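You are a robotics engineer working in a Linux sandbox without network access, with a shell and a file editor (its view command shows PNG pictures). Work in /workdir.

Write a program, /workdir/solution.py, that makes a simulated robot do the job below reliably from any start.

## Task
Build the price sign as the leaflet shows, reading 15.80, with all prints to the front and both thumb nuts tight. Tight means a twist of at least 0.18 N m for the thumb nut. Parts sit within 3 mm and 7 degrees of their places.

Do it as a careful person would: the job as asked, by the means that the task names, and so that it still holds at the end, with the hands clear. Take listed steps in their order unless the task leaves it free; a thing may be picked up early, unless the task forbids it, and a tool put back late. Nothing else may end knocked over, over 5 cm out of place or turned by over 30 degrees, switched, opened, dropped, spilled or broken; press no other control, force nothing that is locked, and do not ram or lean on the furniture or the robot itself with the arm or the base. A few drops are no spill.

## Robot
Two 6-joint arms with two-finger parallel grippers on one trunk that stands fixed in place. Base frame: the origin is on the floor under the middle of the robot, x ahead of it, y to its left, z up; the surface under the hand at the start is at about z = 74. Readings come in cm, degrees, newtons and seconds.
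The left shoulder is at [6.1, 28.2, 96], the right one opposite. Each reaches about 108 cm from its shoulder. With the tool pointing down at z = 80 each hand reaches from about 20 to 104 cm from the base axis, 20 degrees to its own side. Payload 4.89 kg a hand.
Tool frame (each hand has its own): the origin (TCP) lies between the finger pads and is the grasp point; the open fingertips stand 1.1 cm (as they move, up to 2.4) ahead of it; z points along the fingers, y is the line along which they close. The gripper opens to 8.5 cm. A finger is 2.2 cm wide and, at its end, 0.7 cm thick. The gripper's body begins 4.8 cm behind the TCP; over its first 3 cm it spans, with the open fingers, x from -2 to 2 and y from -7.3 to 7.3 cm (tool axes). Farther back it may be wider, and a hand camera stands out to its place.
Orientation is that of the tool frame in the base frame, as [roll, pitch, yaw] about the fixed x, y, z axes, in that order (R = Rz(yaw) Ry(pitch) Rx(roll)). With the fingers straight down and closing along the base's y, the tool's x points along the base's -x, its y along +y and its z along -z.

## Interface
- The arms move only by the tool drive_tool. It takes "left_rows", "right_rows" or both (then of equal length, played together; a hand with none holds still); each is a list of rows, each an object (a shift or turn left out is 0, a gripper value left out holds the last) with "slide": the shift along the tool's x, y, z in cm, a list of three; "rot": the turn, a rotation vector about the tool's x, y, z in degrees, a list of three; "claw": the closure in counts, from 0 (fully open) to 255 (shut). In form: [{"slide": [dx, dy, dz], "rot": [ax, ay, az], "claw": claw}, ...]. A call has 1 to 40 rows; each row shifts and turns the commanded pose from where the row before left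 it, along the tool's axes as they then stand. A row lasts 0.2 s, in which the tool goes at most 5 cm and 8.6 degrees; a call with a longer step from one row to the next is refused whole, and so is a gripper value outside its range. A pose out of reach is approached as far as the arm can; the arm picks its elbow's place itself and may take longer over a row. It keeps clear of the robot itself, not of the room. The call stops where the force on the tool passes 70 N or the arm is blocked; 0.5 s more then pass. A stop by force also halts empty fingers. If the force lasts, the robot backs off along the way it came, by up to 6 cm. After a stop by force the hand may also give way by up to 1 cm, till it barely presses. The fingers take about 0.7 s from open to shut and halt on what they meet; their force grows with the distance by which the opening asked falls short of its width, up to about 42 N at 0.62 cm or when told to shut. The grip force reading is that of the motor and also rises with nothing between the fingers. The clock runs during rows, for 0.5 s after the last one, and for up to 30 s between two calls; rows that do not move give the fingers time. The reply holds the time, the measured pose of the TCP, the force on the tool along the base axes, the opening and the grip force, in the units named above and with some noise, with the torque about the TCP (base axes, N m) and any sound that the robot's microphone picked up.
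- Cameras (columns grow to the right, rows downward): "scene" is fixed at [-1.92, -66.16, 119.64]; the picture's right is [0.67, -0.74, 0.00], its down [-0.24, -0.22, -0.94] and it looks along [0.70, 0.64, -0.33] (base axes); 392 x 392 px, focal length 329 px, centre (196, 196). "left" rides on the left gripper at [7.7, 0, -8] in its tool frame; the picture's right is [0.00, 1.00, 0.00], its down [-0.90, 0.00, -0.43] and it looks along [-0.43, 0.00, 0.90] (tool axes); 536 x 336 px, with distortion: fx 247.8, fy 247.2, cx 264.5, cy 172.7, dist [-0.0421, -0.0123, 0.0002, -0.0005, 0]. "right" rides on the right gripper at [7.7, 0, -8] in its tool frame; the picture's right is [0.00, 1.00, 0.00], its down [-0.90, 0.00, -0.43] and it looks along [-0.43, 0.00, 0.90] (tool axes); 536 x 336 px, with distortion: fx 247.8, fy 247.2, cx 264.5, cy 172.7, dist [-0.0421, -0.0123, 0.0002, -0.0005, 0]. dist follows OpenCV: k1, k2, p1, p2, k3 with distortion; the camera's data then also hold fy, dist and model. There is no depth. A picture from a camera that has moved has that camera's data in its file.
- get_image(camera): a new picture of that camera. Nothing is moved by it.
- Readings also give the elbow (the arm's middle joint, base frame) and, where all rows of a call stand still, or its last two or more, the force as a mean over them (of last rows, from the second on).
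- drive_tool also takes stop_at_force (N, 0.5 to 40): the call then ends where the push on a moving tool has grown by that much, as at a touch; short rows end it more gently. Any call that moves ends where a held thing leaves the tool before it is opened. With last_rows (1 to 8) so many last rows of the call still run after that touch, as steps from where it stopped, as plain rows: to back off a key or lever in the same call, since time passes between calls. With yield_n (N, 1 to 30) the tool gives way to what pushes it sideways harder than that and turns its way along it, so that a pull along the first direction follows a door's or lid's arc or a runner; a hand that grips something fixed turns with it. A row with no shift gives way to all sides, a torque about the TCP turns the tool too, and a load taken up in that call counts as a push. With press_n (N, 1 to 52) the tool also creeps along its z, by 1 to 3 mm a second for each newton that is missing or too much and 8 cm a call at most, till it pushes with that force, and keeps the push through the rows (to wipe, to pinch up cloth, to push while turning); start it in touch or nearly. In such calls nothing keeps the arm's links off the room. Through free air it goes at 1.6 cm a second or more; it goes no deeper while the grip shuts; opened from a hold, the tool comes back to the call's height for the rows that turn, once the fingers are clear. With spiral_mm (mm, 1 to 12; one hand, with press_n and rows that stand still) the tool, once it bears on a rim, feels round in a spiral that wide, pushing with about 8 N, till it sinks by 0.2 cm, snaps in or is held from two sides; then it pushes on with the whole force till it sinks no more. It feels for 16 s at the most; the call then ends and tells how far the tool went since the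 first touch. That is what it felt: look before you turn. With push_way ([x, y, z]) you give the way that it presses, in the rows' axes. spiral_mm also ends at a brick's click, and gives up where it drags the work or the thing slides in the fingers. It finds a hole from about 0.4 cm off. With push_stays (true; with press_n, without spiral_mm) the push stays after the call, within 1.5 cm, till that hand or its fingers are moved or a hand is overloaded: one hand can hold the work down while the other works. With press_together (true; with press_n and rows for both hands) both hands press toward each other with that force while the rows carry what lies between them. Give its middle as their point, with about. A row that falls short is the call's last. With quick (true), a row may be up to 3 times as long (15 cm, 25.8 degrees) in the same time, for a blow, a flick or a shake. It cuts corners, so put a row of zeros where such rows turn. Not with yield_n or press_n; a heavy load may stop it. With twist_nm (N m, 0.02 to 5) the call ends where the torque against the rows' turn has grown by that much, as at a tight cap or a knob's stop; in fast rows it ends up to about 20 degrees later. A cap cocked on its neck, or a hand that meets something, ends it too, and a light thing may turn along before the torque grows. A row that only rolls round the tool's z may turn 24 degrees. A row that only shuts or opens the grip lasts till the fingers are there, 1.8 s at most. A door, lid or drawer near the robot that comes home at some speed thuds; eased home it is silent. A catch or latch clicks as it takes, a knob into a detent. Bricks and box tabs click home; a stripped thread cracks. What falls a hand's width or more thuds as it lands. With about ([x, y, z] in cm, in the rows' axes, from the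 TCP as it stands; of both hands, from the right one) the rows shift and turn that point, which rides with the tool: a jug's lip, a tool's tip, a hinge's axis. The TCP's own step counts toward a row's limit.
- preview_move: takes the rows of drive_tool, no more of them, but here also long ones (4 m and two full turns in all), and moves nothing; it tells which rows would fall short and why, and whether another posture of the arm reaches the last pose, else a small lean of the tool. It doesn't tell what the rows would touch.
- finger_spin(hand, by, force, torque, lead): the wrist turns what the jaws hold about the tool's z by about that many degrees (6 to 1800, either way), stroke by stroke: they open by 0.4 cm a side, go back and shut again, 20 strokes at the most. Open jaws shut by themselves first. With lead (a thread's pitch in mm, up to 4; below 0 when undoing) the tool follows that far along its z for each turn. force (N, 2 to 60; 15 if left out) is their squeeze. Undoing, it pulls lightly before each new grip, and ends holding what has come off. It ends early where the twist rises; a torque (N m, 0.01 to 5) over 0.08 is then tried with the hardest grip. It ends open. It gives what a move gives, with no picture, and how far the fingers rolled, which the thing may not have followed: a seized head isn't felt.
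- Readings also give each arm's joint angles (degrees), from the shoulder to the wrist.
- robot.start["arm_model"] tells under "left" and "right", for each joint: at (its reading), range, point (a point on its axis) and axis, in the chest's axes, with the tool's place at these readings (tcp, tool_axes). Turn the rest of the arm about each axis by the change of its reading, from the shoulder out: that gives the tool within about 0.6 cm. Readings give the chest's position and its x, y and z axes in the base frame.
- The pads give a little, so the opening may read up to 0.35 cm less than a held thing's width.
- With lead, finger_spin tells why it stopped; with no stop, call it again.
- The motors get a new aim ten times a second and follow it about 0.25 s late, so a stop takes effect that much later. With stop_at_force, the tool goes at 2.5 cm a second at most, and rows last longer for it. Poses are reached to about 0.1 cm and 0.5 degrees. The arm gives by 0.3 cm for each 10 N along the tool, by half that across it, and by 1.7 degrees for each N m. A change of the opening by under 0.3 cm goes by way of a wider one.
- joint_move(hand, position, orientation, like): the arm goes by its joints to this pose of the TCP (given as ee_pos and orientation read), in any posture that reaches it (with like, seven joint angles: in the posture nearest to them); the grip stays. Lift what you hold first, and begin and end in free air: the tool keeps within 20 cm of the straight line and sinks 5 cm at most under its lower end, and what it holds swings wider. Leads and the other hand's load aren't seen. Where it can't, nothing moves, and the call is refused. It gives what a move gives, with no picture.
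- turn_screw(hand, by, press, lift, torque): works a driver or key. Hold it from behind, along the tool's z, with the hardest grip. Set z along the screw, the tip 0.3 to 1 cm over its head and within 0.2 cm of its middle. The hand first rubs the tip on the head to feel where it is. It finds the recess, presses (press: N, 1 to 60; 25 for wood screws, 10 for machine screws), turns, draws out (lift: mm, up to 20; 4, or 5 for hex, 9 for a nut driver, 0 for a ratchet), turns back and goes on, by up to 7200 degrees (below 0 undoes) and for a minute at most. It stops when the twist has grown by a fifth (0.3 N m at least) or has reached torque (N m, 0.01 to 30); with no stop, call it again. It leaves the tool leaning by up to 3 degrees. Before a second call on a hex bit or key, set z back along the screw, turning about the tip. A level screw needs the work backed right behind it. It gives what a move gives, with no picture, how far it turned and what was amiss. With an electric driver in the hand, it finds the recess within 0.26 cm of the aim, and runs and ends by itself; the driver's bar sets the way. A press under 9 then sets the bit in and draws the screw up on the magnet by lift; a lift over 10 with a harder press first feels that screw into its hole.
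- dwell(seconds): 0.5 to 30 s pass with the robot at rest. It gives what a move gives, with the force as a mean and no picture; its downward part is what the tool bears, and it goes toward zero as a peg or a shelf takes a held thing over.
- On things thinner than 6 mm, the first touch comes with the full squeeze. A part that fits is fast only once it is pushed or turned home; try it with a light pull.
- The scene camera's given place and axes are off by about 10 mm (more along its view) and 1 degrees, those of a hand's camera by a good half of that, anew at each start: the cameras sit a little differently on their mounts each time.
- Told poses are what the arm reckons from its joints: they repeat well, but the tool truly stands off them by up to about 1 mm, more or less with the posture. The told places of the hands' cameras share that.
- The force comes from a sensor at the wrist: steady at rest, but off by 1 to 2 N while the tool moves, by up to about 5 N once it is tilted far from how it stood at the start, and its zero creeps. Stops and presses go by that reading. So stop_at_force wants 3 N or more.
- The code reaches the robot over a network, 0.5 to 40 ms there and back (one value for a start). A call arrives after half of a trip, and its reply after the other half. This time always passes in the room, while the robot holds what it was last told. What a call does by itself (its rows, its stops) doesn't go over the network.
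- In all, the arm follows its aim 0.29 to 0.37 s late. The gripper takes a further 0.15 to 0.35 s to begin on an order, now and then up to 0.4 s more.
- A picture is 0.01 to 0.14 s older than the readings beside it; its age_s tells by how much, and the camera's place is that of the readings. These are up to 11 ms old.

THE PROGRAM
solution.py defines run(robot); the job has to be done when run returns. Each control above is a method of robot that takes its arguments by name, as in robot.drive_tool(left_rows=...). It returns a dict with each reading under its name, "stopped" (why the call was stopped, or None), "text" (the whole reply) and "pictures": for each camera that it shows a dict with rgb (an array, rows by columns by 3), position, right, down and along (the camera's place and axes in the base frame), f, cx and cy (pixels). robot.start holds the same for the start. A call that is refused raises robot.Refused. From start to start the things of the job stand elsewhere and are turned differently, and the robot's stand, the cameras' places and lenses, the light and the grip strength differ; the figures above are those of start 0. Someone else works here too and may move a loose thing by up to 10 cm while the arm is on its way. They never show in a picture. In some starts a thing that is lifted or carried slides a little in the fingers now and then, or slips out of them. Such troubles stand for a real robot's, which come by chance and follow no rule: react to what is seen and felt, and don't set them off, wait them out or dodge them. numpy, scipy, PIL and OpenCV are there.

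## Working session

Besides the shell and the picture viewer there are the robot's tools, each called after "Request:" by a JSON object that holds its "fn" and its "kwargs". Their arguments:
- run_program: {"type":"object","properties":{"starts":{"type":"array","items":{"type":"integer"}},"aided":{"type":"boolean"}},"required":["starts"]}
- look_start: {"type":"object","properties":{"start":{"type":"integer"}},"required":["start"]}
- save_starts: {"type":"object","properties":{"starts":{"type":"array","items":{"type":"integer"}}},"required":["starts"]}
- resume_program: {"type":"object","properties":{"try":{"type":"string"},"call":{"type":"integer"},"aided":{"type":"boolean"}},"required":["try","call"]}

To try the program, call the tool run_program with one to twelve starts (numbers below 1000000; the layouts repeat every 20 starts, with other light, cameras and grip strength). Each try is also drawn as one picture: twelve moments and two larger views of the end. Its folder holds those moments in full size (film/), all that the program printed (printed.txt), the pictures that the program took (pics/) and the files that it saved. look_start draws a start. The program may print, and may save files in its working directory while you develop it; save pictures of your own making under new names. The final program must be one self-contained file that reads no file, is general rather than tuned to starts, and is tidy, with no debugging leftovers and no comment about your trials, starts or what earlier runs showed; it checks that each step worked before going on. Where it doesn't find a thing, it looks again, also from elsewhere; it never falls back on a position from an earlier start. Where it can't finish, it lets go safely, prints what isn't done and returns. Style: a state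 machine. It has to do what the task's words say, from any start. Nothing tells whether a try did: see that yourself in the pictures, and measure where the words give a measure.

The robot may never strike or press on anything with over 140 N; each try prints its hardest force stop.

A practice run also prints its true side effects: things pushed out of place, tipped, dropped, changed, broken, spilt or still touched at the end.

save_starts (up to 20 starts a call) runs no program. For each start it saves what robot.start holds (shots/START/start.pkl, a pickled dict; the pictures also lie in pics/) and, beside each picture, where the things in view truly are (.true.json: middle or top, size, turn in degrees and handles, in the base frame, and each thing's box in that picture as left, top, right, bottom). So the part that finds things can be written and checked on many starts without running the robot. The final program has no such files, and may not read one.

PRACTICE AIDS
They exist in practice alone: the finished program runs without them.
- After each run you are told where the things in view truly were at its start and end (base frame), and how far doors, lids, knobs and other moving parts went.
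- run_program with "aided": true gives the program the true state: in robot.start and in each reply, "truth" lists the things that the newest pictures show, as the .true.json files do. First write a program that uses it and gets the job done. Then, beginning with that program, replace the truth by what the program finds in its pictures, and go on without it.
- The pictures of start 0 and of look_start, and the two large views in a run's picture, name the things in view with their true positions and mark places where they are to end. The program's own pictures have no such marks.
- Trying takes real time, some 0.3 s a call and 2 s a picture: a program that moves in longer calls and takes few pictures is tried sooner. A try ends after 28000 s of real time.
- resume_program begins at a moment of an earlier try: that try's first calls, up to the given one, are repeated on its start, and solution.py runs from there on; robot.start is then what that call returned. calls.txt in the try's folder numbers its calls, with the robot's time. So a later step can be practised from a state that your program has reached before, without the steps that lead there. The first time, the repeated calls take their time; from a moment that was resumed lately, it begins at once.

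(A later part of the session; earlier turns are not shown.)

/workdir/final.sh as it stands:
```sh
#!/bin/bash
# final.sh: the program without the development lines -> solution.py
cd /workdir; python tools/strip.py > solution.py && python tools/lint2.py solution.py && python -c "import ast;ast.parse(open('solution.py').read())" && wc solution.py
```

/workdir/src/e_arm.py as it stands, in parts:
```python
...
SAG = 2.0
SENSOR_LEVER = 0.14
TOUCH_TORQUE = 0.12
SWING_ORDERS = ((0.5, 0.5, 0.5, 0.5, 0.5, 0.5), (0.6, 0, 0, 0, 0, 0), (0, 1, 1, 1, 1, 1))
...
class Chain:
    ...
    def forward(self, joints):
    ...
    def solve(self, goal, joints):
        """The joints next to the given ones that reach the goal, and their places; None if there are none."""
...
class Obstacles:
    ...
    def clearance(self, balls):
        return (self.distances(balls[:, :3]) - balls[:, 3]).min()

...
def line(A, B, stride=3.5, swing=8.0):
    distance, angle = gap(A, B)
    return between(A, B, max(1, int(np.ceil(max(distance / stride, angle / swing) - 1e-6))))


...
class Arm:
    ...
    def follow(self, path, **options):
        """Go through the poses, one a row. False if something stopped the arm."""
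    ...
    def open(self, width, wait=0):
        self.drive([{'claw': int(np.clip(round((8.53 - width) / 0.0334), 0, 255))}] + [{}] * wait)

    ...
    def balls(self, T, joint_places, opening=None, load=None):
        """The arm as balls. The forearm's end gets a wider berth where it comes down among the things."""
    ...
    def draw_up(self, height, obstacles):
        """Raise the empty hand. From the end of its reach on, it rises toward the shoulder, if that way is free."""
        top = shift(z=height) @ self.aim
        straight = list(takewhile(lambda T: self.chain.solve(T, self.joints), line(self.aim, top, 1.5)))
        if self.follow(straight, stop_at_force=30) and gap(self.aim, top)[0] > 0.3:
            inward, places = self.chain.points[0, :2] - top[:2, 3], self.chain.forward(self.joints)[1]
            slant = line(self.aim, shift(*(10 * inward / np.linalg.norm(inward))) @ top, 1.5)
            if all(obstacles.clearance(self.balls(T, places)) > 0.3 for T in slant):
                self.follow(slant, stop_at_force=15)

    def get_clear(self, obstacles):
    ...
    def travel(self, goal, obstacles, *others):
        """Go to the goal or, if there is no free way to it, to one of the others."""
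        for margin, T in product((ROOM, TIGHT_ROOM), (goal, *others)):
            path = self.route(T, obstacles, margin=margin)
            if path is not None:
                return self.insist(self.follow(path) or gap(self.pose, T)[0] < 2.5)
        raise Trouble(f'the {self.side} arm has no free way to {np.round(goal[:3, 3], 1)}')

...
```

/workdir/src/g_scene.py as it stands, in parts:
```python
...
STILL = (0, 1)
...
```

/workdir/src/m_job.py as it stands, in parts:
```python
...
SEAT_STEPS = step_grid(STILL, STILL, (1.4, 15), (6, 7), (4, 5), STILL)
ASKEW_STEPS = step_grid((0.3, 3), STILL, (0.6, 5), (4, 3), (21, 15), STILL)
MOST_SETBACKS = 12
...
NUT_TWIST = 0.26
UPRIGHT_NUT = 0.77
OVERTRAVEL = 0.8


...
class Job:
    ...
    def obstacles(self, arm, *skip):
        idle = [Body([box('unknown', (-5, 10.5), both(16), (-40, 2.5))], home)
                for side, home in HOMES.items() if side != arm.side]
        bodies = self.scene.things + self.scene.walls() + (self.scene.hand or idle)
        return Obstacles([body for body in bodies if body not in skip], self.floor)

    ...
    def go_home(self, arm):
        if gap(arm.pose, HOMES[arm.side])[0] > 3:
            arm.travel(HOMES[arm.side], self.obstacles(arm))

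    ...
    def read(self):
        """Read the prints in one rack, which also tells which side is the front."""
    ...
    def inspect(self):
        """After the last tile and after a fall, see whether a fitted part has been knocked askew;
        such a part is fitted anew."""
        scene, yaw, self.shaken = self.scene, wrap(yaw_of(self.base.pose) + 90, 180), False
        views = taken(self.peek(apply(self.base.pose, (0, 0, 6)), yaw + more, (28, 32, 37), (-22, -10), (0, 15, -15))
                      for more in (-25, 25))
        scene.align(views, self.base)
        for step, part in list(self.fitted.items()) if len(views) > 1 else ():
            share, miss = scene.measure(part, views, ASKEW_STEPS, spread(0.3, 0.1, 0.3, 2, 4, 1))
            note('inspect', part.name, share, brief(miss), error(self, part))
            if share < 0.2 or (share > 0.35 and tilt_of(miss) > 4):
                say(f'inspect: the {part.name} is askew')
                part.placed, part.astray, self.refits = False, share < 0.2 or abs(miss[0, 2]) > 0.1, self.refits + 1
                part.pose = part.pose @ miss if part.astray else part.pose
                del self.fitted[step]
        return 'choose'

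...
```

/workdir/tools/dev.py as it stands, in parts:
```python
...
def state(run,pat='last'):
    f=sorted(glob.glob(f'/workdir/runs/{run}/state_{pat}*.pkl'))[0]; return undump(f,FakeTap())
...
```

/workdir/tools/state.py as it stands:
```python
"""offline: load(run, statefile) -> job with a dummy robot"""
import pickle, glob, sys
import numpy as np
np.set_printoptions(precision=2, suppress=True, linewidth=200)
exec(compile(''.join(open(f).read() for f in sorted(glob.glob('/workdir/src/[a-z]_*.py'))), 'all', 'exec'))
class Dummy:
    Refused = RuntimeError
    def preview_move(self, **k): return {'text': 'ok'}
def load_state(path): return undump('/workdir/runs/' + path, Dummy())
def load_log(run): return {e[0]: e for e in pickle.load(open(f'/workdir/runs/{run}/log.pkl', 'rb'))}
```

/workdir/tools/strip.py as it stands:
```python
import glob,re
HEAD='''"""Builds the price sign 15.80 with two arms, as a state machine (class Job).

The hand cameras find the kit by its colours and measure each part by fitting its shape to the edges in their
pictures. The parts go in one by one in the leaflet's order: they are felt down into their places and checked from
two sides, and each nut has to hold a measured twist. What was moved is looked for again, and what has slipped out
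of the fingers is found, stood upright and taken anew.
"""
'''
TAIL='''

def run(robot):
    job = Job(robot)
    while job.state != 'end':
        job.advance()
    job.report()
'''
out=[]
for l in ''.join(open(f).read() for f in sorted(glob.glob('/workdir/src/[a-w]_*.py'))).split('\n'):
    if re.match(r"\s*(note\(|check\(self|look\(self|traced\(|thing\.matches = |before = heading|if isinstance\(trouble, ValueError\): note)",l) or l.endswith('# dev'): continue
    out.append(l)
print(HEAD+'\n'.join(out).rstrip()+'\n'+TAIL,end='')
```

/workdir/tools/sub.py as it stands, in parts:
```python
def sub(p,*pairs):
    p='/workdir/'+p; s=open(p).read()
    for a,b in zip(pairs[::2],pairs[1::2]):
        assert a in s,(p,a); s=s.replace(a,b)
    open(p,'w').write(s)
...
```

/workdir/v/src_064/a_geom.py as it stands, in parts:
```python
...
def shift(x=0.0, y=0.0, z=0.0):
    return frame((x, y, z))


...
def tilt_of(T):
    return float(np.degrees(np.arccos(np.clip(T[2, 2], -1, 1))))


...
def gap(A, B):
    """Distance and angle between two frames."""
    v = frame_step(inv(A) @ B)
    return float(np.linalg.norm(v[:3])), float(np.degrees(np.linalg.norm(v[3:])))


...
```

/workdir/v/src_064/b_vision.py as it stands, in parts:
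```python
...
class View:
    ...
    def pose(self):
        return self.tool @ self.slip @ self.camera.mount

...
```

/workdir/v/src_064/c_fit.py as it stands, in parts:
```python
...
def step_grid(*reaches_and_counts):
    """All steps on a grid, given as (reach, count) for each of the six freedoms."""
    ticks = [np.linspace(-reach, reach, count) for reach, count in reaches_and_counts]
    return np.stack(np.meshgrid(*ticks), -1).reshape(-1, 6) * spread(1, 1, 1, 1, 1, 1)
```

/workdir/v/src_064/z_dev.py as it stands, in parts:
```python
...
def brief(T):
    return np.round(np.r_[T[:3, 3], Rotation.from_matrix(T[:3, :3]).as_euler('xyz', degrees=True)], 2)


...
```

```bash
cd /workdir; cp -r src v/src_070; python - <<'E'
exec(open('/workdir/tools/sub.py').read())
sub('src/m_job.py', "ASKEW_STEPS = step_grid((0.3, 3), STILL, (0.6, 5), (4, 3), (21, 15), STILL)",
    "ASKEW_STEPS = step_grid((0.3, 3), STILL, (0.3, 3), (4, 3), (21, 15), STILL) + (0, 0, 0.3, 0, 0, 0)")
sub('src/m_job.py', "(share > 0.35 and tilt_of(miss) > 4):", "(share > 0.35 and tilt_of(miss) > ASKEW):")
sub('src/m_job.py', "UPRIGHT_NUT = 0.77\n", "UPRIGHT_NUT = 0.77\nASKEW = 4.5\n")
sub('src/e_arm.py', '''        """Raise the empty hand. From the end of its reach on, it rises toward the shoulder, if that way is free."""
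        top = shift(z=height) @ self.aim
        straight = list(takewhile(lambda T: self.chain.solve(T, self.joints), line(self.aim, top, 1.5)))
        if self.follow(straight, stop_at_force=30) and gap(self.aim, top)[0] > 0.3:
            inward, places = self.chain.points[0, :2] - top[:2, 3], self.chain.forward(self.joints)[1]
            slant = line(self.aim, shift(*(10 * inward / np.linalg.norm(inward))) @ top, 1.5)
            if all(obstacles.clearance(self.balls(T, places)) > 0.3 for T in slant):
                self.follow(slant, stop_at_force=15)
''', '''        """Raise the empty hand. From the end of its reach on, it rises toward the shoulder."""
        top = shift(z=height) @ self.aim
        straight = list(takewhile(lambda T: self.chain.solve(T, self.joints), line(self.aim, top, 1.5)))
        if self.follow(straight, stop_at_force=30) and gap(self.aim, top)[0] > 0.3:
            self.draw_in(top, obstacles)

    def draw_in(self, pose, obstacles):
        """Take the hand to a little nearer the shoulder than the pose, if that way is free."""
        inward, places = self.chain.points[0, :2] - pose[:2, 3], self.chain.forward(self.joints)[1]
        path = line(self.aim, shift(*(10 * inward / np.linalg.norm(inward))) @ pose, 1.5)
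        if all(obstacles.clearance(self.balls(T, places)) > 0.3 for T in path):
            self.follow(path, stop_at_force=15)
''')
sub('src/e_arm.py', '''        """Go to the goal or, if there is no free way to it, to one of the others."""
''', '''        """Go to the goal or, if there is no free way to it, to one of the others."""
        if self.joints[2] < STRAIGHT_ELBOW:
            self.draw_in(shift(z=1.0) @ self.aim, obstacles)
''')
sub('src/e_arm.py', "SENSOR_LEVER = 0.14\n", "STRAIGHT_ELBOW = 20\nSENSOR_LEVER = 0.14\n")
E
diff -r src v/src_070
cat build.sh; cat drops.py | head -70
```

```text
diff -r src/e_arm.py v/src_070/e_arm.py
7d6
< STRAIGHT_ELBOW = 20
377c376
<         """Raise the empty hand. From the end of its reach on, it rises toward the shoulder."""
---
>         """Raise the empty hand. From the end of its reach on, it rises toward the shoulder, if that way is free."""
381,388c380,383
<             self.draw_in(top, obstacles)
< 
<     def draw_in(self, pose, obstacles):
<         """Take the hand to a little nearer the shoulder than the pose, if that way is free."""
<         inward, places = self.chain.points[0, :2] - pose[:2, 3], self.chain.forward(self.joints)[1]
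<         path = line(self.aim, shift(*(10 * inward / np.linalg.norm(inward))) @ pose, 1.5)
<         if all(obstacles.clearance(self.balls(T, places)) > 0.3 for T in path):
<             self.follow(path, stop_at_force=15)
---
>             inward, places = self.chain.points[0, :2] - top[:2, 3], self.chain.forward(self.joints)[1]
>             slant = line(self.aim, shift(*(10 * inward / np.linalg.norm(inward))) @ top, 1.5)
>             if all(obstacles.clearance(self.balls(T, places)) > 0.3 for T in slant):
>                 self.follow(slant, stop_at_force=15)
407,408d401
<         if self.joints[2] < STRAIGHT_ELBOW:
<             self.draw_in(shift(z=1.0) @ self.aim, obstacles)
diff -r src/m_job.py v/src_070/m_job.py
33c33
< ASKEW_STEPS = step_grid((0.3, 3), STILL, (0.3, 3), (4, 3), (21, 15), STILL) + (0, 0, 0.3, 0, 0, 0)
---
> ASKEW_STEPS = step_grid((0.3, 3), STILL, (0.6, 5), (4, 3), (21, 15), STILL)
43d42
< ASKEW = 4.5
623c622
<             if share < 0.2 or (share > 0.35 and tilt_of(miss) > ASKEW):
---
>             if share < 0.2 or (share > 0.35 and tilt_of(miss) > 4):
#!/bin/bash
# build.sh [resume-state] [stop-expression] [extra file]
cd /workdir
{ cat src/[a-w]_*.py; cat src/z_dev.py; [ -n "$3" ] && cat $3
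echo "RESUME = '$1'"; echo "STOP = lambda job: ${2:-False}"; echo "DUMP = ('choose', 'carry', 'insert', 'recover', 'verify', 'tighten', 'put_back', 'search', 'inventory', 'grasp', 'rescue', 'examine', 'set_down', 'hand_over', 'drag', 'offer', 'part_hands')"; } > solution.py
python tools/lint2.py solution.py | grep UNDEF; python -c "import ast;ast.parse(open('solution.py').read())"


_Job = Job
DROP_KINDS = ('tile', 'post', 'bar', 'board', 'rail', 'nut', 'star')
SKIP = ()
CHANCE = 0.3


class Job(_Job):
    """emulated slips"""
    def carry(self):
        if not hasattr(self, 'rng'):
            self.rng, self.dropped = np.random.default_rng(int(abs(self.robot.start['right_ee_pos'][0] * 100))), set()
        first = self.step not in self.dropped
        self.dropped.add(self.step)
        if not first or self.part.kind not in DROP_KINDS or self.rng.random() > CHANCE:
            return _Job.carry(self)
        arm = self.arm
        path = arm.route(self.over(self.seat(self.grip.seat_yaw), self.how.hover), self.obstacles(arm))
        if path is None:
            raise Trouble('no way')
        rows = []
        k = int(self.rng.integers(1, max(2, len(path) - 2)))
        for T in path[:k + 3][:39]:
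            step = frame_step(inv(arm.aim) @ T)
            rows.append({'slide': step[:3].tolist(), 'rot': np.degrees(step[3:]).tolist()})
            arm.aim = T
        rows[min(k, len(rows) - 1)]['claw'] = int((8.53 - self.how.width - 1.5) / 0.0334)
        arm.read(self.robot.drive_tool(**{f'{arm.side}_rows': rows})); arm.aim = arm.pose
        print('DROP', self.robot.calls, self.part.name); note('DROP', self.part.name)
        return 'recover'
```

```bash
cd /workdir; python - <<'E'
exec(open('/workdir/tools/state.py').read())
job = load_state('070_start186/state_examine_1184.pkl')
arm = job.arms['right']
print(arm.joints, brief(arm.aim), job.floor)
def follow(path, **k):
    j = arm.joints
    for T in path:
        f = arm.chain.solve(T, j); assert f is not None; j = f[0]
    arm.aim = arm.pose = path[-1]; arm.joints = j; print('follow', len(path), brief(arm.aim), j, k); return True
arm.follow = follow
job.go_home(arm)
print(ASKEW_STEPS.shape, np.unique(ASKEW_STEPS[:,2]))
E
./build.sh 070_start186/state_examine_1184.pkl False
```

```text
[39.5 59.8 16.2 73.5 88.3 28.9] [  61.68   22.07  102.12  180.     -3.   -170.  ] 97.6
follow 7 [  55.12   14.52  103.12  180.     -3.   -170.  ] [38.24 36.94 56.33 90.62 88.58 28.2 ] {'stop_at_force': 15}
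follow 21 [ 33. -48. 112. 180.   0. 180.] [-41.48 -35.37 117.25  81.88  90.   -41.48] {}
(405, 6) [0.  0.3 0.6]
```

Request:
{"fn": "resume_program", "kwargs": {"try": "070_start186", "call": 1184, "aided": true}}

```text
start 186: the program ran to its end; ended at 2342 s after 165 calls; force stops 0; side effects: ps rail was dropped, not set down; ps bar was dropped, not set down; picture: runs/071_start186/film.png
truly, at the start (base frame, cm): sign base middle [63.0, 4.1, 76.2], turned -82.0 degrees; number one tile middle [44.9, 34.4, 78.3], turned -115.0 degrees; number five tile middle [59.7, 29.5, 78.3], turned -106.0 degrees; decimal point tile middle [42.1, 28.5, 78.3], turned -115.0 degrees; number eight tile middle [65.2, 48.5, 78.3], turned -106.0 degrees; number zero tile middle [47.7, 40.4, 78.3], turned -115.0 degrees; unit tile middle [63.4, 42.2, 78.3], turned -106.0 degrees; grooved post middle [39.2, -19.5, 84.0], turned -84.0 degrees; grooved post middle [39.9, -26.5, 84.0], turned 96.0 degrees; middle bar middle [43.8, 3.9, 74.7], turned 138.0 degrees; name board middle [73.2, -31.0, 78.4], turned -105.0 degrees; top rail middle [76.1, 12.4, 75.3], turned -83.0 degrees; offer star middle [76.7, 36.5, 79.2], turned -57.0 degrees; thumb nut middle [55.8, -22.5, 74.8], turned 48.0 degrees; thumb nut middle [56.5, -16.7, 74.8], turned -71.0 degrees; number three tile middle [61.6, 35.8, 78.3], turned -106.0 degrees
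truly, at the end (base frame, cm): sign base middle [63.0, 4.1, 76.2], turned -82.0 degrees; number one tile middle [61.6, 13.9, 79.1], turned -82.0 degrees; number five tile middle [62.1, 9.8, 79.1], turned -82.0 degrees; decimal point tile middle [62.6, 6.7, 79.1], turned -82.0 degrees; number eight tile middle [63.1, 3.5, 79.1], turned -82.0 degrees; number zero tile middle [63.6, -0.6, 79.1], turned -82.0 degrees; unit tile middle [64.4, -5.0, 79.1], turned -82.0 degrees; grooved post middle [61.1, 17.2, 84.8], turned -83.0 degrees; grooved post middle [64.9, -9.1, 84.8], turned 96.0 degrees; middle bar middle [63.0, 4.1, 83.5], turned 98.0 degrees; name board middle [63.0, 4.2, 87.8], turned -82.0 degrees; top rail middle [63.1, 4.1, 92.9], turned 98.0 degrees; offer star middle [63.1, 4.1, 97.2], turned -82.0 degrees; thumb nut middle [64.9, -9.1, 93.6], turned 104.0 degrees; thumb nut middle [61.1, 17.2, 93.6], turned -120.0 degrees; number six tile middle [50.5, 46.4, 78.3], turned -115.0 degrees
TRACED 1208 nut at [46.6  7.1 75.2] tilt 88 True err [-0.   -0.03  0.  ] tilt 90
TRACED 1242 nut at [44.1  9.  74.8] tilt 0 True err [ 0.04 -0.04  0.  ] tilt 0
The sign is built, and both nuts are tight.
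step 14 calls 1349 pictures 31 real 625 own 79 clock 2342.4
```

```bash
cd /workdir; grep -n "DROP\|slipped" runs/070_start186/notes.txt | head; ./final.sh; cp solution.py v/final_072.py; cp -r src v/src_072; grep -n "note(\|check(\|look(self\|traced(\|# dev\|pickle\|open(" solution.py | grep -v "arm.open\|giver.open\|def open" | head
```

```text
223:    DROP post
314:    DROP bar
374:    DROP board
494:    DROP rail
576:    SETBACK carry the part slipped out of the fingers
726:    DROP nut
  2776  17078 140969 solution.py
747:    def look(self):
```

Request:
{"fn": "run_program", "kwargs": {"starts": [300,301,302,303,304,305,306,307,308,309,310,311]}}

```text
start 300: the program ran to its end; ended at 1302 s after 615 calls; force stops 0; side effects: none; picture: runs/072_start300/film.png
truly, at the start (base frame, cm): sign base middle [70.8, -1.8, 76.2], turned -88.0 degrees; number one tile middle [55.7, 26.4, 78.3], turned -75.0 degrees; number five tile middle [73.9, 18.9, 78.3], turned -91.0 degrees; decimal point tile middle [57.5, 20.0, 78.3], turned -75.0 degrees; number eight tile middle [74.4, 38.6, 78.3], turned -91.0 degrees; number zero tile middle [54.0, 32.8, 78.3], turned -75.0 degrees; unit tile middle [74.3, 32.0, 78.3], turned -91.0 degrees; grooved post middle [65.4, -35.3, 84.0], turned -103.0 degrees; grooved post middle [63.9, -42.2, 84.0], turned 77.0 degrees; middle bar middle [54.1, -4.4, 74.7], turned 111.0 degrees; name board middle [84.3, -31.1, 78.4], turned -87.0 degrees; top rail middle [80.1, 5.6, 75.3], turned -88.0 degrees; offer star middle [86.4, 24.2, 79.2], turned -97.0 degrees; thumb nut middle [54.8, -20.9, 74.8], turned -142.0 degrees; thumb nut middle [76.8, -21.3, 74.8], turned -175.0 degrees; number six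 tile middle [52.2, 39.1, 78.3], turned -75.0 degrees
truly, at the end (base frame, cm): sign base middle [70.8, -1.8, 76.2], turned -88.0 degrees; number one tile middle [70.4, 8.1, 79.1], turned -88.0 degrees; number five tile middle [70.5, 4.0, 79.1], turned -88.0 degrees; decimal point tile middle [70.6, 0.8, 79.1], turned -88.0 degrees; number eight tile middle [70.7, -2.4, 79.1], turned -88.0 degrees; number zero tile middle [70.9, -6.5, 79.1], turned -87.0 degrees; unit tile middle [71.1, -11.0, 79.1], turned -88.0 degrees; grooved post middle [70.2, 11.5, 84.8], turned -89.0 degrees; grooved post middle [71.3, -15.0, 84.8], turned 91.0 degrees; middle bar middle [70.7, -1.8, 83.5], turned -88.0 degrees; name board middle [70.7, -1.7, 87.8], turned -88.0 degrees; top rail middle [70.9, -1.7, 92.9], turned -88.0 degrees; offer star middle [70.8, -1.7, 97.2], turned -88.0 degrees; thumb nut middle [71.3, -14.9, 93.6], turned -62.0 degrees; thumb nut middle [70.2, 11.5, 93.6], turned 97.0 degrees; number six tile middle [52.2, 39.1, 78.3], turned -75.0 degrees
grasp: the right arm was stopped: stopped in row 5 (right hand): the force on the tool changed by as much as was asked; the commanded pose now lies on the row's line, as far along as the tool got
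find: the bar is not where it was
The sign is built, and both nuts are tight.

start 301: the program ran to its end; ended at 1272 s after 608 calls; force stops 0; side effects: none; picture: runs/072_start301/film.png
truly, at the start (base frame, cm): sign base middle [64.1, -3.5, 76.2], turned -92.0 degrees; number one tile middle [45.8, 21.0, 78.3], turned -106.0 degrees; number five tile middle [64.2, 25.4, 78.3], turned -106.0 degrees; decimal point tile middle [44.0, 14.6, 78.3], turned -106.0 degrees; number eight tile middle [69.5, 44.5, 78.3], turned -106.0 degrees; number zero tile middle [47.6, 27.3, 78.3], turned -106.0 degrees; unit tile middle [67.8, 38.1, 78.3], turned -106.0 degrees; grooved post middle [54.9, -35.1, 84.0], turned -79.0 degrees; grooved post middle [56.3, -42.0, 84.0], turned 101.0 degrees; middle bar middle [49.5, -3.8, 74.7], turned 104.0 degrees; name board middle [69.7, -34.5, 78.4], turned -99.0 degrees; top rail middle [77.2, 6.2, 75.3], turned 111.0 degrees; offer star middle [80.4, 32.4, 79.2], turned -60.0 degrees; thumb nut middle [50.8, -21.9, 74.8], turned -37.0 degrees; thumb nut middle [60.8, -26.9, 74.8], turned -116.0 degrees; number six tile middle [49.4, 33.7, 78.3], turned -106.0 degrees
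truly, at the end (base frame, cm): sign base middle [64.1, -3.5, 76.2], turned -92.0 degrees; number one tile middle [64.5, 6.3, 79.1], turned -92.0 degrees; number five tile middle [64.4, 2.2, 79.1], turned -92.0 degrees; decimal point tile middle [64.2, -1.0, 79.1], turned -92.0 degrees; number eight tile middle [64.0, -4.2, 79.1], turned -92.0 degrees; number zero tile middle [63.9, -8.3, 79.1], turned -92.0 degrees; unit tile middle [63.8, -12.8, 79.1], turned -92.0 degrees; grooved post middle [64.7, 9.7, 84.8], turned -94.0 degrees; grooved post middle [63.6, -16.7, 84.8], turned 86.0 degrees; middle bar middle [64.2, -3.5, 83.5], turned 88.0 degrees; name board middle [64.1, -3.5, 87.8], turned -92.0 degrees; top rail middle [64.1, -3.5, 92.9], turned 88.0 degrees; offer star middle [64.2, -3.5, 97.2], turned -92.0 degrees; thumb nut middle [64.7, 9.7, 93.6], turned 12.0 degrees; thumb nut middle [63.6, -16.7, 93.6], turned -45.0 degrees; number six tile middle [49.4, 33.7, 78.3], turned -106.0 degrees
The sign is built, and both nuts are tight.

start 302: the program ran to its end; ended at 1143 s after 572 calls; force stops 0; side effects: none; picture: runs/072_start302/film.png
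truly, at the start (base frame, cm): sign base middle [59.4, -0.4, 76.2], turned -97.0 degrees; number one tile middle [57.3, 32.7, 78.3], turned -90.0 degrees; number five tile middle [64.9, 22.3, 78.3], turned -90.0 degrees; decimal point tile middle [57.2, 26.1, 78.3], turned -90.0 degrees; number eight tile middle [64.8, 42.1, 78.3], turned -90.0 degrees; number zero tile middle [57.3, 39.3, 78.3], turned -90.0 degrees; unit tile middle [64.9, 35.5, 78.3], turned -90.0 degrees; grooved post middle [57.4, -31.6, 84.0], turned -98.0 degrees; grooved post middle [56.5, -38.5, 84.0], turned 82.0 degrees; middle bar middle [47.1, -15.3, 74.7], turned -101.0 degrees; name board middle [80.7, -29.1, 78.4], turned -100.0 degrees; top rail middle [71.1, 0.4, 75.3], turned -94.0 degrees; offer star middle [83.0, 18.0, 79.2], turned -95.0 degrees; thumb nut middle [61.6, -22.4, 74.8], turned 124.0 degrees; thumb nut middle [78.9, -12.1, 74.8], turned 10.0 degrees; number six tile middle [57.3, 45.9, 78.3], turned -90.0 degrees
truly, at the end (base frame, cm): sign base middle [59.4, -0.4, 76.2], turned -97.0 degrees; number one tile middle [60.5, 9.4, 79.1], turned -97.0 degrees; number five tile middle [60.0, 5.4, 79.1], turned -98.0 degrees; decimal point tile middle [59.7, 2.2, 79.1], turned -97.0 degrees; number eight tile middle [59.3, -1.0, 79.1], turned -96.0 degrees; number zero tile middle [58.8, -5.1, 79.1], turned -97.0 degrees; unit tile middle [58.3, -9.6, 79.1], turned -97.0 degrees; grooved post middle [61.0, 12.8, 84.8], turned -99.0 degrees; grooved post middle [57.8, -13.6, 84.8], turned 81.0 degrees; middle bar middle [59.4, -0.5, 83.5], turned -97.0 degrees; name board middle [59.4, -0.4, 87.8], turned -97.0 degrees; top rail middle [59.5, -0.4, 92.9], turned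 -97.0 degrees; offer star middle [59.4, -0.4, 97.2], turned -97.0 degrees; thumb nut middle [57.8, -13.6, 93.6], turned 134.0 degrees; thumb nut middle [61.0, 12.7, 93.6], turned 56.0 degrees; number six tile middle [57.3, 45.9, 78.3], turned -90.0 degrees
The sign is built, and both nuts are tight.

start 303: the program ran to its end; ended at 1182 s after 572 calls; force stops 0; side effects: none; picture: runs/072_start303/film.png
truly, at the start (base frame, cm): sign base middle [59.7, 0.3, 76.2], turned -91.0 degrees; number one tile middle [45.1, 28.6, 78.3], turned -91.0 degrees; number five tile middle [63.3, 24.3, 78.3], turned -85.0 degrees; decimal point tile middle [45.0, 22.0, 78.3], turned -91.0 degrees; number eight tile middle [61.7, 44.0, 78.3], turned -85.0 degrees; number zero tile middle [45.3, 35.2, 78.3], turned -91.0 degrees; unit tile middle [62.3, 37.5, 78.3], turned -85.0 degrees; grooved post middle [51.5, -34.4, 84.0], turned -102.0 degrees; grooved post middle [50.1, -41.3, 84.0], turned 78.0 degrees; middle bar middle [42.0, -15.7, 74.7], turned 43.0 degrees; name board middle [76.2, -34.2, 78.4], turned -101.0 degrees; top rail middle [76.4, 2.2, 75.3], turned 70.0 degrees; offer star middle [86.8, 24.9, 79.2], turned -105.0 degrees; thumb nut middle [58.8, -24.6, 74.8], turned -100.0 degrees; thumb nut middle [65.0, -22.8, 74.8], turned -45.0 degrees; number three tile middle [62.8, 30.9, 78.3], turned -85.0 degrees
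truly, at the end (base frame, cm): sign base middle [59.7, 0.3, 76.2], turned -91.0 degrees; number one tile middle [59.9, 10.2, 79.1], turned -91.0 degrees; number five tile middle [59.8, 6.1, 79.1], turned -92.0 degrees; decimal point tile middle [59.8, 2.9, 79.1], turned -91.0 degrees; number eight tile middle [59.7, -0.3, 79.1], turned -91.0 degrees; number zero tile middle [59.5, -4.4, 79.1], turned -91.0 degrees; unit tile middle [59.5, -8.9, 79.1], turned -91.0 degrees; grooved post middle [60.0, 13.6, 84.8], turned -93.0 degrees; grooved post middle [59.4, -13.0, 84.8], turned 87.0 degrees; middle bar middle [59.7, 0.3, 83.5], turned 89.0 degrees; name board middle [59.7, 0.4, 87.8], turned -91.0 degrees; top rail middle [59.7, 0.4, 92.9], turned 89.0 degrees; offer star middle [59.7, 0.4, 97.2], turned -91.0 degrees; thumb nut middle [59.4, -13.0, 93.6], turned -53.0 degrees; thumb nut middle [60.0, 13.6, 93.6], turned 3.0 degrees; number six tile middle [45.5, 41.8, 78.3], turned -91.0 degrees
The sign is built, and both nuts are tight.

start 304: the program ran to its end; ended at 1635 s after 830 calls; force stops 0; side effects: none; picture: runs/072_start304/film.png
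truly, at the start (base frame, cm): sign base middle [46.3, -9.8, 76.2], turned 110.0 degrees; number one tile middle [65.4, 31.9, 78.3], turned -71.0 degrees; number five tile middle [80.2, 23.6, 78.3], turned -75.0 degrees; decimal point tile middle [67.5, 25.6, 78.3], turned -71.0 degrees; number eight tile middle [75.2, 42.8, 78.3], turned -75.0 degrees; number zero tile middle [63.3, 38.2, 78.3], turned -71.0 degrees; unit tile middle [77.0, 36.4, 78.3], turned -75.0 degrees; grooved post middle [70.6, -34.3, 84.0], turned -117.0 degrees; grooved post middle [67.4, -40.5, 84.0], turned 63.0 degrees; middle bar middle [61.7, 12.3, 74.7], turned 167.0 degrees; name board middle [90.1, -29.9, 78.4], turned -83.0 degrees; top rail middle [79.2, 2.5, 75.3], turned -167.0 degrees; offer star middle [88.4, 26.9, 79.2], turned -76.0 degrees; thumb nut middle [69.9, -7.8, 74.8], turned -25.0 degrees; thumb nut middle [71.3, -14.4, 74.8], turned -53.0 degrees; number six tile middle [61.1, 44.4, 78.3], turned -71.0 degrees
truly, at the end (base frame, cm): sign base middle [46.3, -9.8, 76.2], turned 110.0 degrees; number one tile middle [49.7, -19.1, 79.1], turned 110.0 degrees; number five tile middle [48.4, -15.2, 79.1], turned 109.0 degrees; decimal point tile middle [47.2, -12.2, 79.1], turned 110.0 degrees; number eight tile middle [46.2, -9.3, 79.1], turned 110.0 degrees; number zero tile middle [44.7, -5.4, 79.1], turned 110.0 degrees; unit tile middle [43.2, -1.2, 79.1], turned 110.0 degrees; grooved post middle [50.9, -22.3, 84.8], turned 108.0 degrees; grooved post middle [41.8, 2.6, 84.8], turned -72.0 degrees; middle bar middle [46.4, -9.8, 83.5], turned 110.0 degrees; name board middle [46.4, -9.9, 87.8], turned 110.0 degrees; top rail middle [46.4, -9.9, 92.9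], turned 111.0 degrees; offer star middle [46.4, -9.9, 97.2], turned 110.0 degrees; thumb nut middle [41.8, 2.6, 93.6], turned 64.0 degrees; thumb nut middle [50.9, -22.3, 93.6], turned -160.0 degrees
insert: the 1 does not go in
find: the tile rack is not where it was
approach: the board rack is not where it was
approach: the board rack is not where it was
approach: the board rack is not where it was
approach: the board rack is not where it was
insert: the nut does not go in
The sign is built, and both nuts are tight.

start 305: the program ran to its end; ended at 1271 s after 616 calls; force stops 0; side effects: none; picture: runs/072_start305/film.png
truly, at the start (base frame, cm): sign base middle [67.5, -1.2, 76.2], turned -83.0 degrees; number one tile middle [51.9, 30.0, 78.3], turned -59.0 degrees; number five tile middle [66.8, 21.9, 78.3], turned -98.0 degrees; decimal point tile middle [55.3, 24.3, 78.3], turned -59.0 degrees; number eight tile middle [69.4, 41.5, 78.3], turned -98.0 degrees; number zero tile middle [48.6, 35.7, 78.3], turned -59.0 degrees; unit tile middle [68.5, 35.0, 78.3], turned -98.0 degrees; grooved post middle [67.2, -37.9, 84.0], turned -114.0 degrees; grooved post middle [64.3, -44.3, 84.0], turned 66.0 degrees; middle bar middle [44.8, 0.2, 74.7], turned -165.0 degrees; name board middle [82.2, -34.0, 78.4], turned -97.0 degrees; top rail middle [79.0, -1.1, 75.3], turned 82.0 degrees; offer star middle [80.4, 27.4, 79.2], turned -124.0 degrees; thumb nut middle [54.7, -16.7, 74.8], turned -156.0 degrees; thumb nut middle [61.2, -24.7, 74.8], turned -103.0 degrees; number three tile middle [67.6, 28.5, 78.3], turned -98.0 degrees
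truly, at the end (base frame, cm): sign base middle [67.5, -1.2, 76.2], turned -83.0 degrees; number one tile middle [66.3, 8.6, 79.1], turned -83.0 degrees; number five tile middle [66.8, 4.5, 79.1], turned -84.0 degrees; decimal point tile middle [67.2, 1.3, 79.1], turned -83.0 degrees; number eight tile middle [67.6, -1.8, 79.1], turned -83.0 degrees; number zero tile middle [68.0, -5.9, 79.1], turned -83.0 degrees; unit tile middle [68.6, -10.4, 79.1], turned -83.0 degrees; grooved post middle [65.9, 12.0, 84.8], turned -85.0 degrees; grooved post middle [69.1, -14.4, 84.8], turned 95.0 degrees; middle bar middle [67.6, -1.2, 83.5], turned -83.0 degrees; name board middle [67.5, -1.1, 87.8], turned -83.0 degrees; top rail middle [67.6, -1.1, 92.9], turned 97.0 degrees; offer star middle [67.6, -1.1, 97.2], turned -83.0 degrees; thumb nut middle [65.9, 12.0, 93.6], turned -100.0 degrees; thumb nut middle [69.1, -14.4, 93.6], turned -34.0 degrees; number six tile middle [45.2, 41.3, 78.3], turned -59.0 degrees
carry: the part slipped out of the fingers
The sign is built, and both nuts are tight.

start 306: the program ran to its end; ended at 1223 s after 582 calls; force stops 0; side effects: none; picture: runs/072_start306/film.png
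truly, at the start (base frame, cm): sign base middle [63.0, 4.1, 76.2], turned -82.0 degrees; number one tile middle [44.9, 34.4, 78.3], turned -115.0 degrees; number five tile middle [59.7, 29.5, 78.3], turned -106.0 degrees; decimal point tile middle [42.1, 28.5, 78.3], turned -115.0 degrees; number eight tile middle [65.2, 48.5, 78.3], turned -106.0 degrees; number zero tile middle [47.7, 40.4, 78.3], turned -115.0 degrees; unit tile middle [63.4, 42.2, 78.3], turned -106.0 degrees; grooved post middle [39.2, -19.5, 84.0], turned -84.0 degrees; grooved post middle [39.9, -26.5, 84.0], turned 96.0 degrees; middle bar middle [43.8, 3.9, 74.7], turned 138.0 degrees; name board middle [73.2, -31.0, 78.4], turned -105.0 degrees; top rail middle [76.1, 12.4, 75.3], turned -83.0 degrees; offer star middle [76.7, 36.5, 79.2], turned -57.0 degrees; thumb nut middle [55.8, -22.5, 74.8], turned 48.0 degrees; thumb nut middle [56.5, -16.7, 74.8], turned -71.0 degrees; number six tile middle [50.5, 46.4, 78.3], turned -115.0 degrees
truly, at the end (base frame, cm): sign base middle [63.0, 4.1, 76.2], turned -82.0 degrees; number one tile middle [61.5, 13.9, 79.1], turned -82.0 degrees; number five tile middle [62.2, 9.8, 79.1], turned -82.0 degrees; decimal point tile middle [62.6, 6.6, 79.1], turned -82.0 degrees; number eight tile middle [63.1, 3.5, 79.1], turned -82.0 degrees; number zero tile middle [63.6, -0.6, 79.1], turned -82.0 degrees; unit tile middle [64.3, -5.1, 79.1], turned -81.0 degrees; grooved post middle [61.1, 17.3, 84.8], turned -84.0 degrees; grooved post middle [64.9, -9.1, 84.8], turned 96.0 degrees; middle bar middle [63.0, 4.1, 83.5], turned 98.0 degrees; name board middle [63.0, 4.1, 87.8], turned -82.0 degrees; top rail middle [63.0, 4.1, 92.9], turned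 -81.0 degrees; offer star middle [63.1, 4.1, 97.2], turned -81.0 degrees; thumb nut middle [64.9, -9.1, 93.6], turned 108.0 degrees; thumb nut middle [61.1, 17.3, 93.6], turned -21.0 degrees; number six tile middle [50.5, 46.4, 78.3], turned -115.0 degrees
approach: the nut is not where it was
The sign is built, and both nuts are tight.

start 307: the program ran to its end; ended at 1268 s after 625 calls; force stops 0; side effects: none; picture: runs/072_start307/film.png
truly, at the start (base frame, cm): sign base middle [61.3, 7.3, 76.2], turned -90.0 degrees; number one tile middle [41.6, 30.1, 78.3], turned -91.0 degrees; number five tile middle [65.4, 31.3, 78.3], turned -87.0 degrees; decimal point tile middle [41.5, 23.5, 78.3], turned -91.0 degrees; number eight tile middle [64.4, 51.1, 78.3], turned -87.0 degrees; number zero tile middle [41.7, 36.7, 78.3], turned -91.0 degrees; unit tile middle [64.8, 44.5, 78.3], turned -87.0 degrees; grooved post middle [44.6, -26.3, 84.0], turned -67.0 degrees; grooved post middle [47.3, -32.8, 84.0], turned 113.0 degrees; middle bar middle [43.6, 5.8, 74.7], turned -63.0 degrees; name board middle [77.9, -26.0, 78.4], turned -91.0 degrees; top rail middle [76.8, 16.2, 75.3], turned -68.0 degrees; offer star middle [80.5, 39.8, 79.2], turned -89.0 degrees; thumb nut middle [71.5, -3.4, 74.8], turned 21.0 degrees; thumb nut middle [79.3, -8.3, 74.8], turned 30.0 degrees; number six tile middle [41.8, 43.3, 78.3], turned -91.0 degrees
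truly, at the end (base frame, cm): sign base middle [61.3, 7.3, 76.2], turned -90.0 degrees; number one tile middle [61.2, 17.1, 79.1], turned -90.0 degrees; number five tile middle [61.2, 13.0, 79.1], turned -90.0 degrees; decimal point tile middle [61.2, 9.9, 79.1], turned -90.0 degrees; number eight tile middle [61.3, 6.6, 79.1], turned -90.0 degrees; number zero tile middle [61.3, 2.5, 79.1], turned -90.0 degrees; unit tile middle [61.3, -2.0, 79.1], turned -90.0 degrees; grooved post middle [61.2, 20.6, 84.8], turned -91.0 degrees; grooved post middle [61.3, -6.0, 84.8], turned 88.0 degrees; middle bar middle [61.3, 7.3, 83.5], turned 91.0 degrees; name board middle [61.3, 7.3, 87.8], turned -90.0 degrees; top rail middle [61.2, 7.4, 92.9], turned -90.0 degrees; offer star middle [61.3, 7.3, 97.2], turned -90.0 degrees; thumb nut middle [61.2, 20.6, 93.6], turned 24.0 degrees; thumb nut middle [61.3, -6.0, 93.6], turned 78.0 degrees; number six tile middle [41.8, 43.3, 78.3], turned -91.0 degrees
grasp: the fingers did not close on the bar
find: the bar is not where it was
The sign is built, and both nuts are tight.

start 308: the program ran to its end; ended at 1245 s after 613 calls; force stops 0; side effects: none; picture: runs/072_start308/film.png
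truly, at the start (base frame, cm): sign base middle [65.4, -0.1, 76.2], turned -92.0 degrees; number one tile middle [53.4, 28.2, 78.3], turned -99.0 degrees; number five tile middle [68.4, 23.6, 78.3], turned -89.0 degrees; decimal point tile middle [52.3, 21.7, 78.3], turned -99.0 degrees; number eight tile middle [67.9, 43.4, 78.3], turned -89.0 degrees; number zero tile middle [54.5, 34.7, 78.3], turned -99.0 degrees; unit tile middle [68.1, 36.8, 78.3], turned -89.0 degrees; grooved post middle [58.4, -30.0, 84.0], turned -102.0 degrees; grooved post middle [57.0, -36.9, 84.0], turned 78.0 degrees; middle bar middle [44.8, -1.4, 74.7], turned 27.0 degrees; name board middle [69.7, -33.6, 78.4], turned -77.0 degrees; top rail middle [77.6, -2.3, 75.3], turned 86.0 degrees; offer star middle [83.0, 29.4, 79.2], turned -55.0 degrees; thumb nut middle [53.5, -21.7, 74.8], turned -22.0 degrees; thumb nut middle [60.7, -20.9, 74.8], turned 38.0 degrees; number six tile middle [55.6, 41.2, 78.3], turned -99.0 degrees
truly, at the end (base frame, cm): sign base middle [65.4, -0.1, 76.2], turned -92.0 degrees; number one tile middle [65.8, 9.8, 79.1], turned -92.0 degrees; number five tile middle [65.6, 5.8, 79.1], turned -92.0 degrees; decimal point tile middle [65.5, 2.5, 79.1], turned -92.0 degrees; number eight tile middle [65.4, -0.6, 79.1], turned -92.0 degrees; number zero tile middle [65.3, -4.8, 79.1], turned -92.0 degrees; unit tile middle [65.1, -9.3, 79.1], turned -92.0 degrees; grooved post middle [65.8, 13.2, 84.8], turned -93.0 degrees; grooved post middle [65.0, -13.3, 84.8], turned 87.0 degrees; middle bar middle [65.4, -0.1, 83.5], turned 88.0 degrees; name board middle [65.4, 0.0, 87.8], turned -92.0 degrees; top rail middle [65.5, 0.0, 92.9], turned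 88.0 degrees; offer star middle [65.5, 0.0, 97.2], turned -92.0 degrees; thumb nut middle [65.0, -13.3, 93.6], turned 40.0 degrees; thumb nut middle [65.8, 13.2, 93.6], turned 35.0 degrees; number six tile middle [55.6, 41.2, 78.3], turned -99.0 degrees
carry: the part slipped out of the fingers
The sign is built, and both nuts are tight.

start 309: the program ran to its end; ended at 1226 s after 619 calls; force stops 0; side effects: none; picture: runs/072_start309/film.png
truly, at the start (base frame, cm): sign base middle [62.6, -4.3, 76.2], turned -87.0 degrees; number one tile middle [52.5, 28.3, 78.3], turned -117.0 degrees; number five tile middle [66.4, 17.1, 78.3], turned -93.0 degrees; decimal point tile middle [49.5, 22.5, 78.3], turned -117.0 degrees; number eight tile middle [67.3, 36.8, 78.3], turned -93.0 degrees; number zero tile middle [55.5, 34.2, 78.3], turned -117.0 degrees; unit tile middle [67.1, 30.2, 78.3], turned -93.0 degrees; grooved post middle [69.9, -36.6, 84.0], turned -90.0 degrees; grooved post middle [69.9, -43.6, 84.0], turned 90.0 degrees; middle bar middle [42.5, -1.2, 74.7], turned 106.0 degrees; name board middle [80.4, -31.5, 78.4], turned -93.0 degrees; top rail middle [78.8, -1.5, 75.3], turned -77.0 degrees; offer star middle [79.2, 20.6, 79.2], turned -70.0 degrees; thumb nut middle [43.2, -23.8, 74.8], turned -24.0 degrees; thumb nut middle [70.0, -27.0, 74.8], turned -17.0 degrees; number six tile middle [58.5, 40.1, 78.3], turned -117.0 degrees
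truly, at the end (base frame, cm): sign base middle [62.6, -4.3, 76.2], turned -87.0 degrees; number one tile middle [62.0, 5.6, 79.1], turned -87.0 degrees; number five tile middle [62.3, 1.5, 79.1], turned -87.0 degrees; decimal point tile middle [62.4, -1.8, 79.1], turned -87.0 degrees; number eight tile middle [62.6, -4.9, 79.1], turned -87.0 degrees; number zero tile middle [62.8, -9.1, 79.1], turned -87.0 degrees; unit tile middle [63.1, -13.5, 79.1], turned -87.0 degrees; grooved post middle [61.9, 9.0, 84.8], turned -89.0 degrees; grooved post middle [63.3, -17.6, 84.8], turned 91.0 degrees; middle bar middle [62.6, -4.3, 83.5], turned 93.0 degrees; name board middle [62.6, -4.3, 87.8], turned -87.0 degrees; top rail middle [62.6, -4.2, 92.9], turned -87.0 degrees; offer star middle [62.6, -4.2, 97.2], turned -87.0 degrees; thumb nut middle [63.3, -17.6, 93.6], turned 32.0 degrees; thumb nut middle [61.9, 8.9, 93.6], turned 27.0 degrees; number six tile middle [58.5, 40.1, 78.3], turned -117.0 degrees
grasp: the right arm was stopped: stopped in row 5 (right hand): the force on the tool changed by as much as was asked; the commanded pose now lies on the row's line, as far along as the tool got
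find: the rail is not where it was
verify: the star does not sit right
The sign is built, and both nuts are tight.

start 310: the program ran to its end; ended at 1243 s after 617 calls; force stops 0; side effects: none; picture: runs/072_start310/film.png
truly, at the start (base frame, cm): sign base middle [64.0, -1.5, 76.2], turned -90.0 degrees; number one tile middle [45.7, 28.7, 78.3], turned -62.0 degrees; number five tile middle [61.7, 21.6, 78.3], turned -92.0 degrees; decimal point tile middle [48.8, 22.9, 78.3], turned -62.0 degrees; number eight tile middle [62.3, 41.4, 78.3], turned -92.0 degrees; number zero tile middle [42.6, 34.5, 78.3], turned -62.0 degrees; unit tile middle [62.2, 34.8, 78.3], turned -92.0 degrees; grooved post middle [51.1, -40.0, 84.0], turned -51.0 degrees; grooved post middle [55.5, -45.5, 84.0], turned 129.0 degrees; middle bar middle [49.1, 2.5, 74.7], turned 77.0 degrees; name board middle [75.3, -32.9, 78.4], turned -109.0 degrees; top rail middle [77.2, 4.0, 75.3], turned -102.0 degrees; offer star middle [81.1, 29.6, 79.2], turned -102.0 degrees; thumb nut middle [51.0, -30.8, 74.8], turned 173.0 degrees; thumb nut middle [55.7, -22.7, 74.8], turned 12.0 degrees; number six tile middle [39.5, 40.4, 78.3], turned -62.0 degrees
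truly, at the end (base frame, cm): sign base middle [64.0, -1.5, 76.2], turned -90.0 degrees; number one tile middle [64.0, 8.4, 79.1], turned -90.0 degrees; number five tile middle [64.0, 4.3, 79.1], turned -90.0 degrees; decimal point tile middle [63.9, 1.1, 79.1], turned -90.0 degrees; number eight tile middle [63.9, -2.1, 79.1], turned -90.0 degrees; number zero tile middle [63.9, -6.2, 79.1], turned -90.0 degrees; unit tile middle [64.0, -10.7, 79.1], turned -90.0 degrees; grooved post middle [64.0, 11.8, 84.8], turned -92.0 degrees; grooved post middle [64.0, -14.9, 84.8], turned 88.0 degrees; middle bar middle [64.0, -1.5, 83.5], turned 90.0 degrees; name board middle [64.0, -1.5, 87.8], turned -90.0 degrees; top rail middle [64.0, -1.5, 92.9], turned -90.0 degrees; offer star middle [64.2, -1.5, 97.2], turned -90.0 degrees; thumb nut middle [64.0, -14.9, 93.6], turned -125.0 degrees; thumb nut middle [64.0, 11.8, 93.6], turned 61.0 degrees; number six tile middle [39.5, 40.4, 78.3], turned -62.0 degrees
carry: the base is not where it was
The sign is built, and both nuts are tight.

start 311: the program ran to its end; ended at 1173 s after 587 calls; force stops 0; side effects: none; picture: runs/072_start311/film.png
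truly, at the start (base frame, cm): sign base middle [71.0, -3.0, 76.2], turned -88.0 degrees; number one tile middle [57.8, 28.3, 78.3], turned -80.0 degrees; number five tile middle [68.4, 23.4, 78.3], turned -84.0 degrees; decimal point tile middle [58.9, 21.8, 78.3], turned -80.0 degrees; number eight tile middle [66.2, 43.1, 78.3], turned -84.0 degrees; number zero tile middle [56.7, 34.8, 78.3], turned -80.0 degrees; unit tile middle [67.0, 36.5, 78.3], turned -84.0 degrees; grooved post middle [60.2, -36.4, 84.0], turned -67.0 degrees; grooved post middle [62.9, -42.8, 84.0], turned 113.0 degrees; middle bar middle [46.1, -1.1, 74.7], turned 36.0 degrees; name board middle [75.1, -36.3, 78.4], turned -78.0 degrees; top rail middle [80.0, 0.3, 75.3], turned -91.0 degrees; offer star middle [86.9, 20.7, 79.2], turned -78.0 degrees; thumb nut middle [60.1, -14.5, 74.8], turned -113.0 degrees; thumb nut middle [61.4, -27.1, 74.8], turned 170.0 degrees; number six tile middle [55.5, 41.3, 78.3], turned -80.0 degrees
truly, at the end (base frame, cm): sign base middle [71.0, -3.0, 76.2], turned -88.0 degrees; number one tile middle [70.7, 6.9, 79.1], turned -88.0 degrees; number five tile middle [70.8, 2.7, 79.1], turned -89.0 degrees; decimal point tile middle [70.8, -0.4, 79.1], turned -88.0 degrees; number eight tile middle [71.0, -3.7, 79.1], turned -88.0 degrees; number zero tile middle [71.1, -7.8, 79.1], turned -88.0 degrees; unit tile middle [71.3, -12.3, 79.1], turned -88.0 degrees; grooved post middle [70.6, 10.2, 84.8], turned -90.0 degrees; grooved post middle [71.3, -16.3, 84.8], turned 89.0 degrees; middle bar middle [71.0, -3.0, 83.5], turned -88.0 degrees; name board middle [71.0, -3.0, 87.8], turned -88.0 degrees; top rail middle [71.0, -3.0, 92.9],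 turned -88.0 degrees; offer star middle [71.0, -3.1, 97.2], turned -88.0 degrees; thumb nut middle [70.6, 10.2, 93.6], turned -68.0 degrees; thumb nut middle [71.3, -16.3, 93.6], turned -137.0 degrees; number six tile middle [55.5, 41.3, 78.3], turned -80.0 degrees
grasp: the fingers did not close on the bar
find: the bar is not where it was
The sign is built, and both nuts are tight.
```

```bash
cd /workdir; cat tools/offsets.py; ls runs/072_start304 runs/072_start304/film; ls runs/072_start304/pics | wc -l
```

```text
"""offsets.py FILE: lines 'start: bx by byaw | x y yaw (1 5 . 8 0 unit post post bar board rail star nut nut)'"""
import sys, numpy as np
N = '1 5 . 8 0 unit post post bar board rail star nut nut'.split()
X = dict(zip(N, (-9.875, -5.775, -2.575, .625, 4.725, 9.225, 13.3, 13.3, 0, 0, 0, 0, 13.3, 13.3)))
for line in open(sys.argv[1]):
    s, rest = line.split(':'); v = np.array(rest.replace('|', ' ').replace(',', ' ').split(), float).reshape(-1, 3)
    b, v = v[0], v[1:]
    best = None
    for da in np.arange(-0.5, 0.51, 0.05):
        a = np.radians(b[2] + da); R = np.array([[np.cos(a), np.sin(a)], [-np.sin(a), np.cos(a)]])
        off = []
        for n, p in zip(N, v):
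            q = R @ (p[:2] - b[:2]); x = X[n] * (np.sign(q[0]) if n in ('post', 'nut') else 1)
            off.append(q - (x, 0))
        off = np.array(off); cost = (off[[6, 7, 12, 13]] ** 2).sum()
        if best is None or cost < best[0]: best = cost, off
    d = np.linalg.norm(best[1], axis=1)
    yaw = [0 if n == 'nut' else abs((p[2] - b[2] + h / 2) % h - h / 2) for n, p in zip(N, v) for h in [180 if n in ('post', 'bar', 'rail') else 360]]
    print(s, 'max off %.2f (%s)' % (d.max(), N[d.argmax()]), 'max turn', max(yaw))
runs/072_start304:
calls.txt
film
film.png
pics
printed.txt
solution.py

runs/072_start304/film:
00_0s.png
01_48s.png
02_84s.png
03_155s.png
04_253s.png
05_361s.png
06_554s.png
07_724s.png
08_894s.png
09_1116s.png
10_1314s.png
11_1635s.png
264
```

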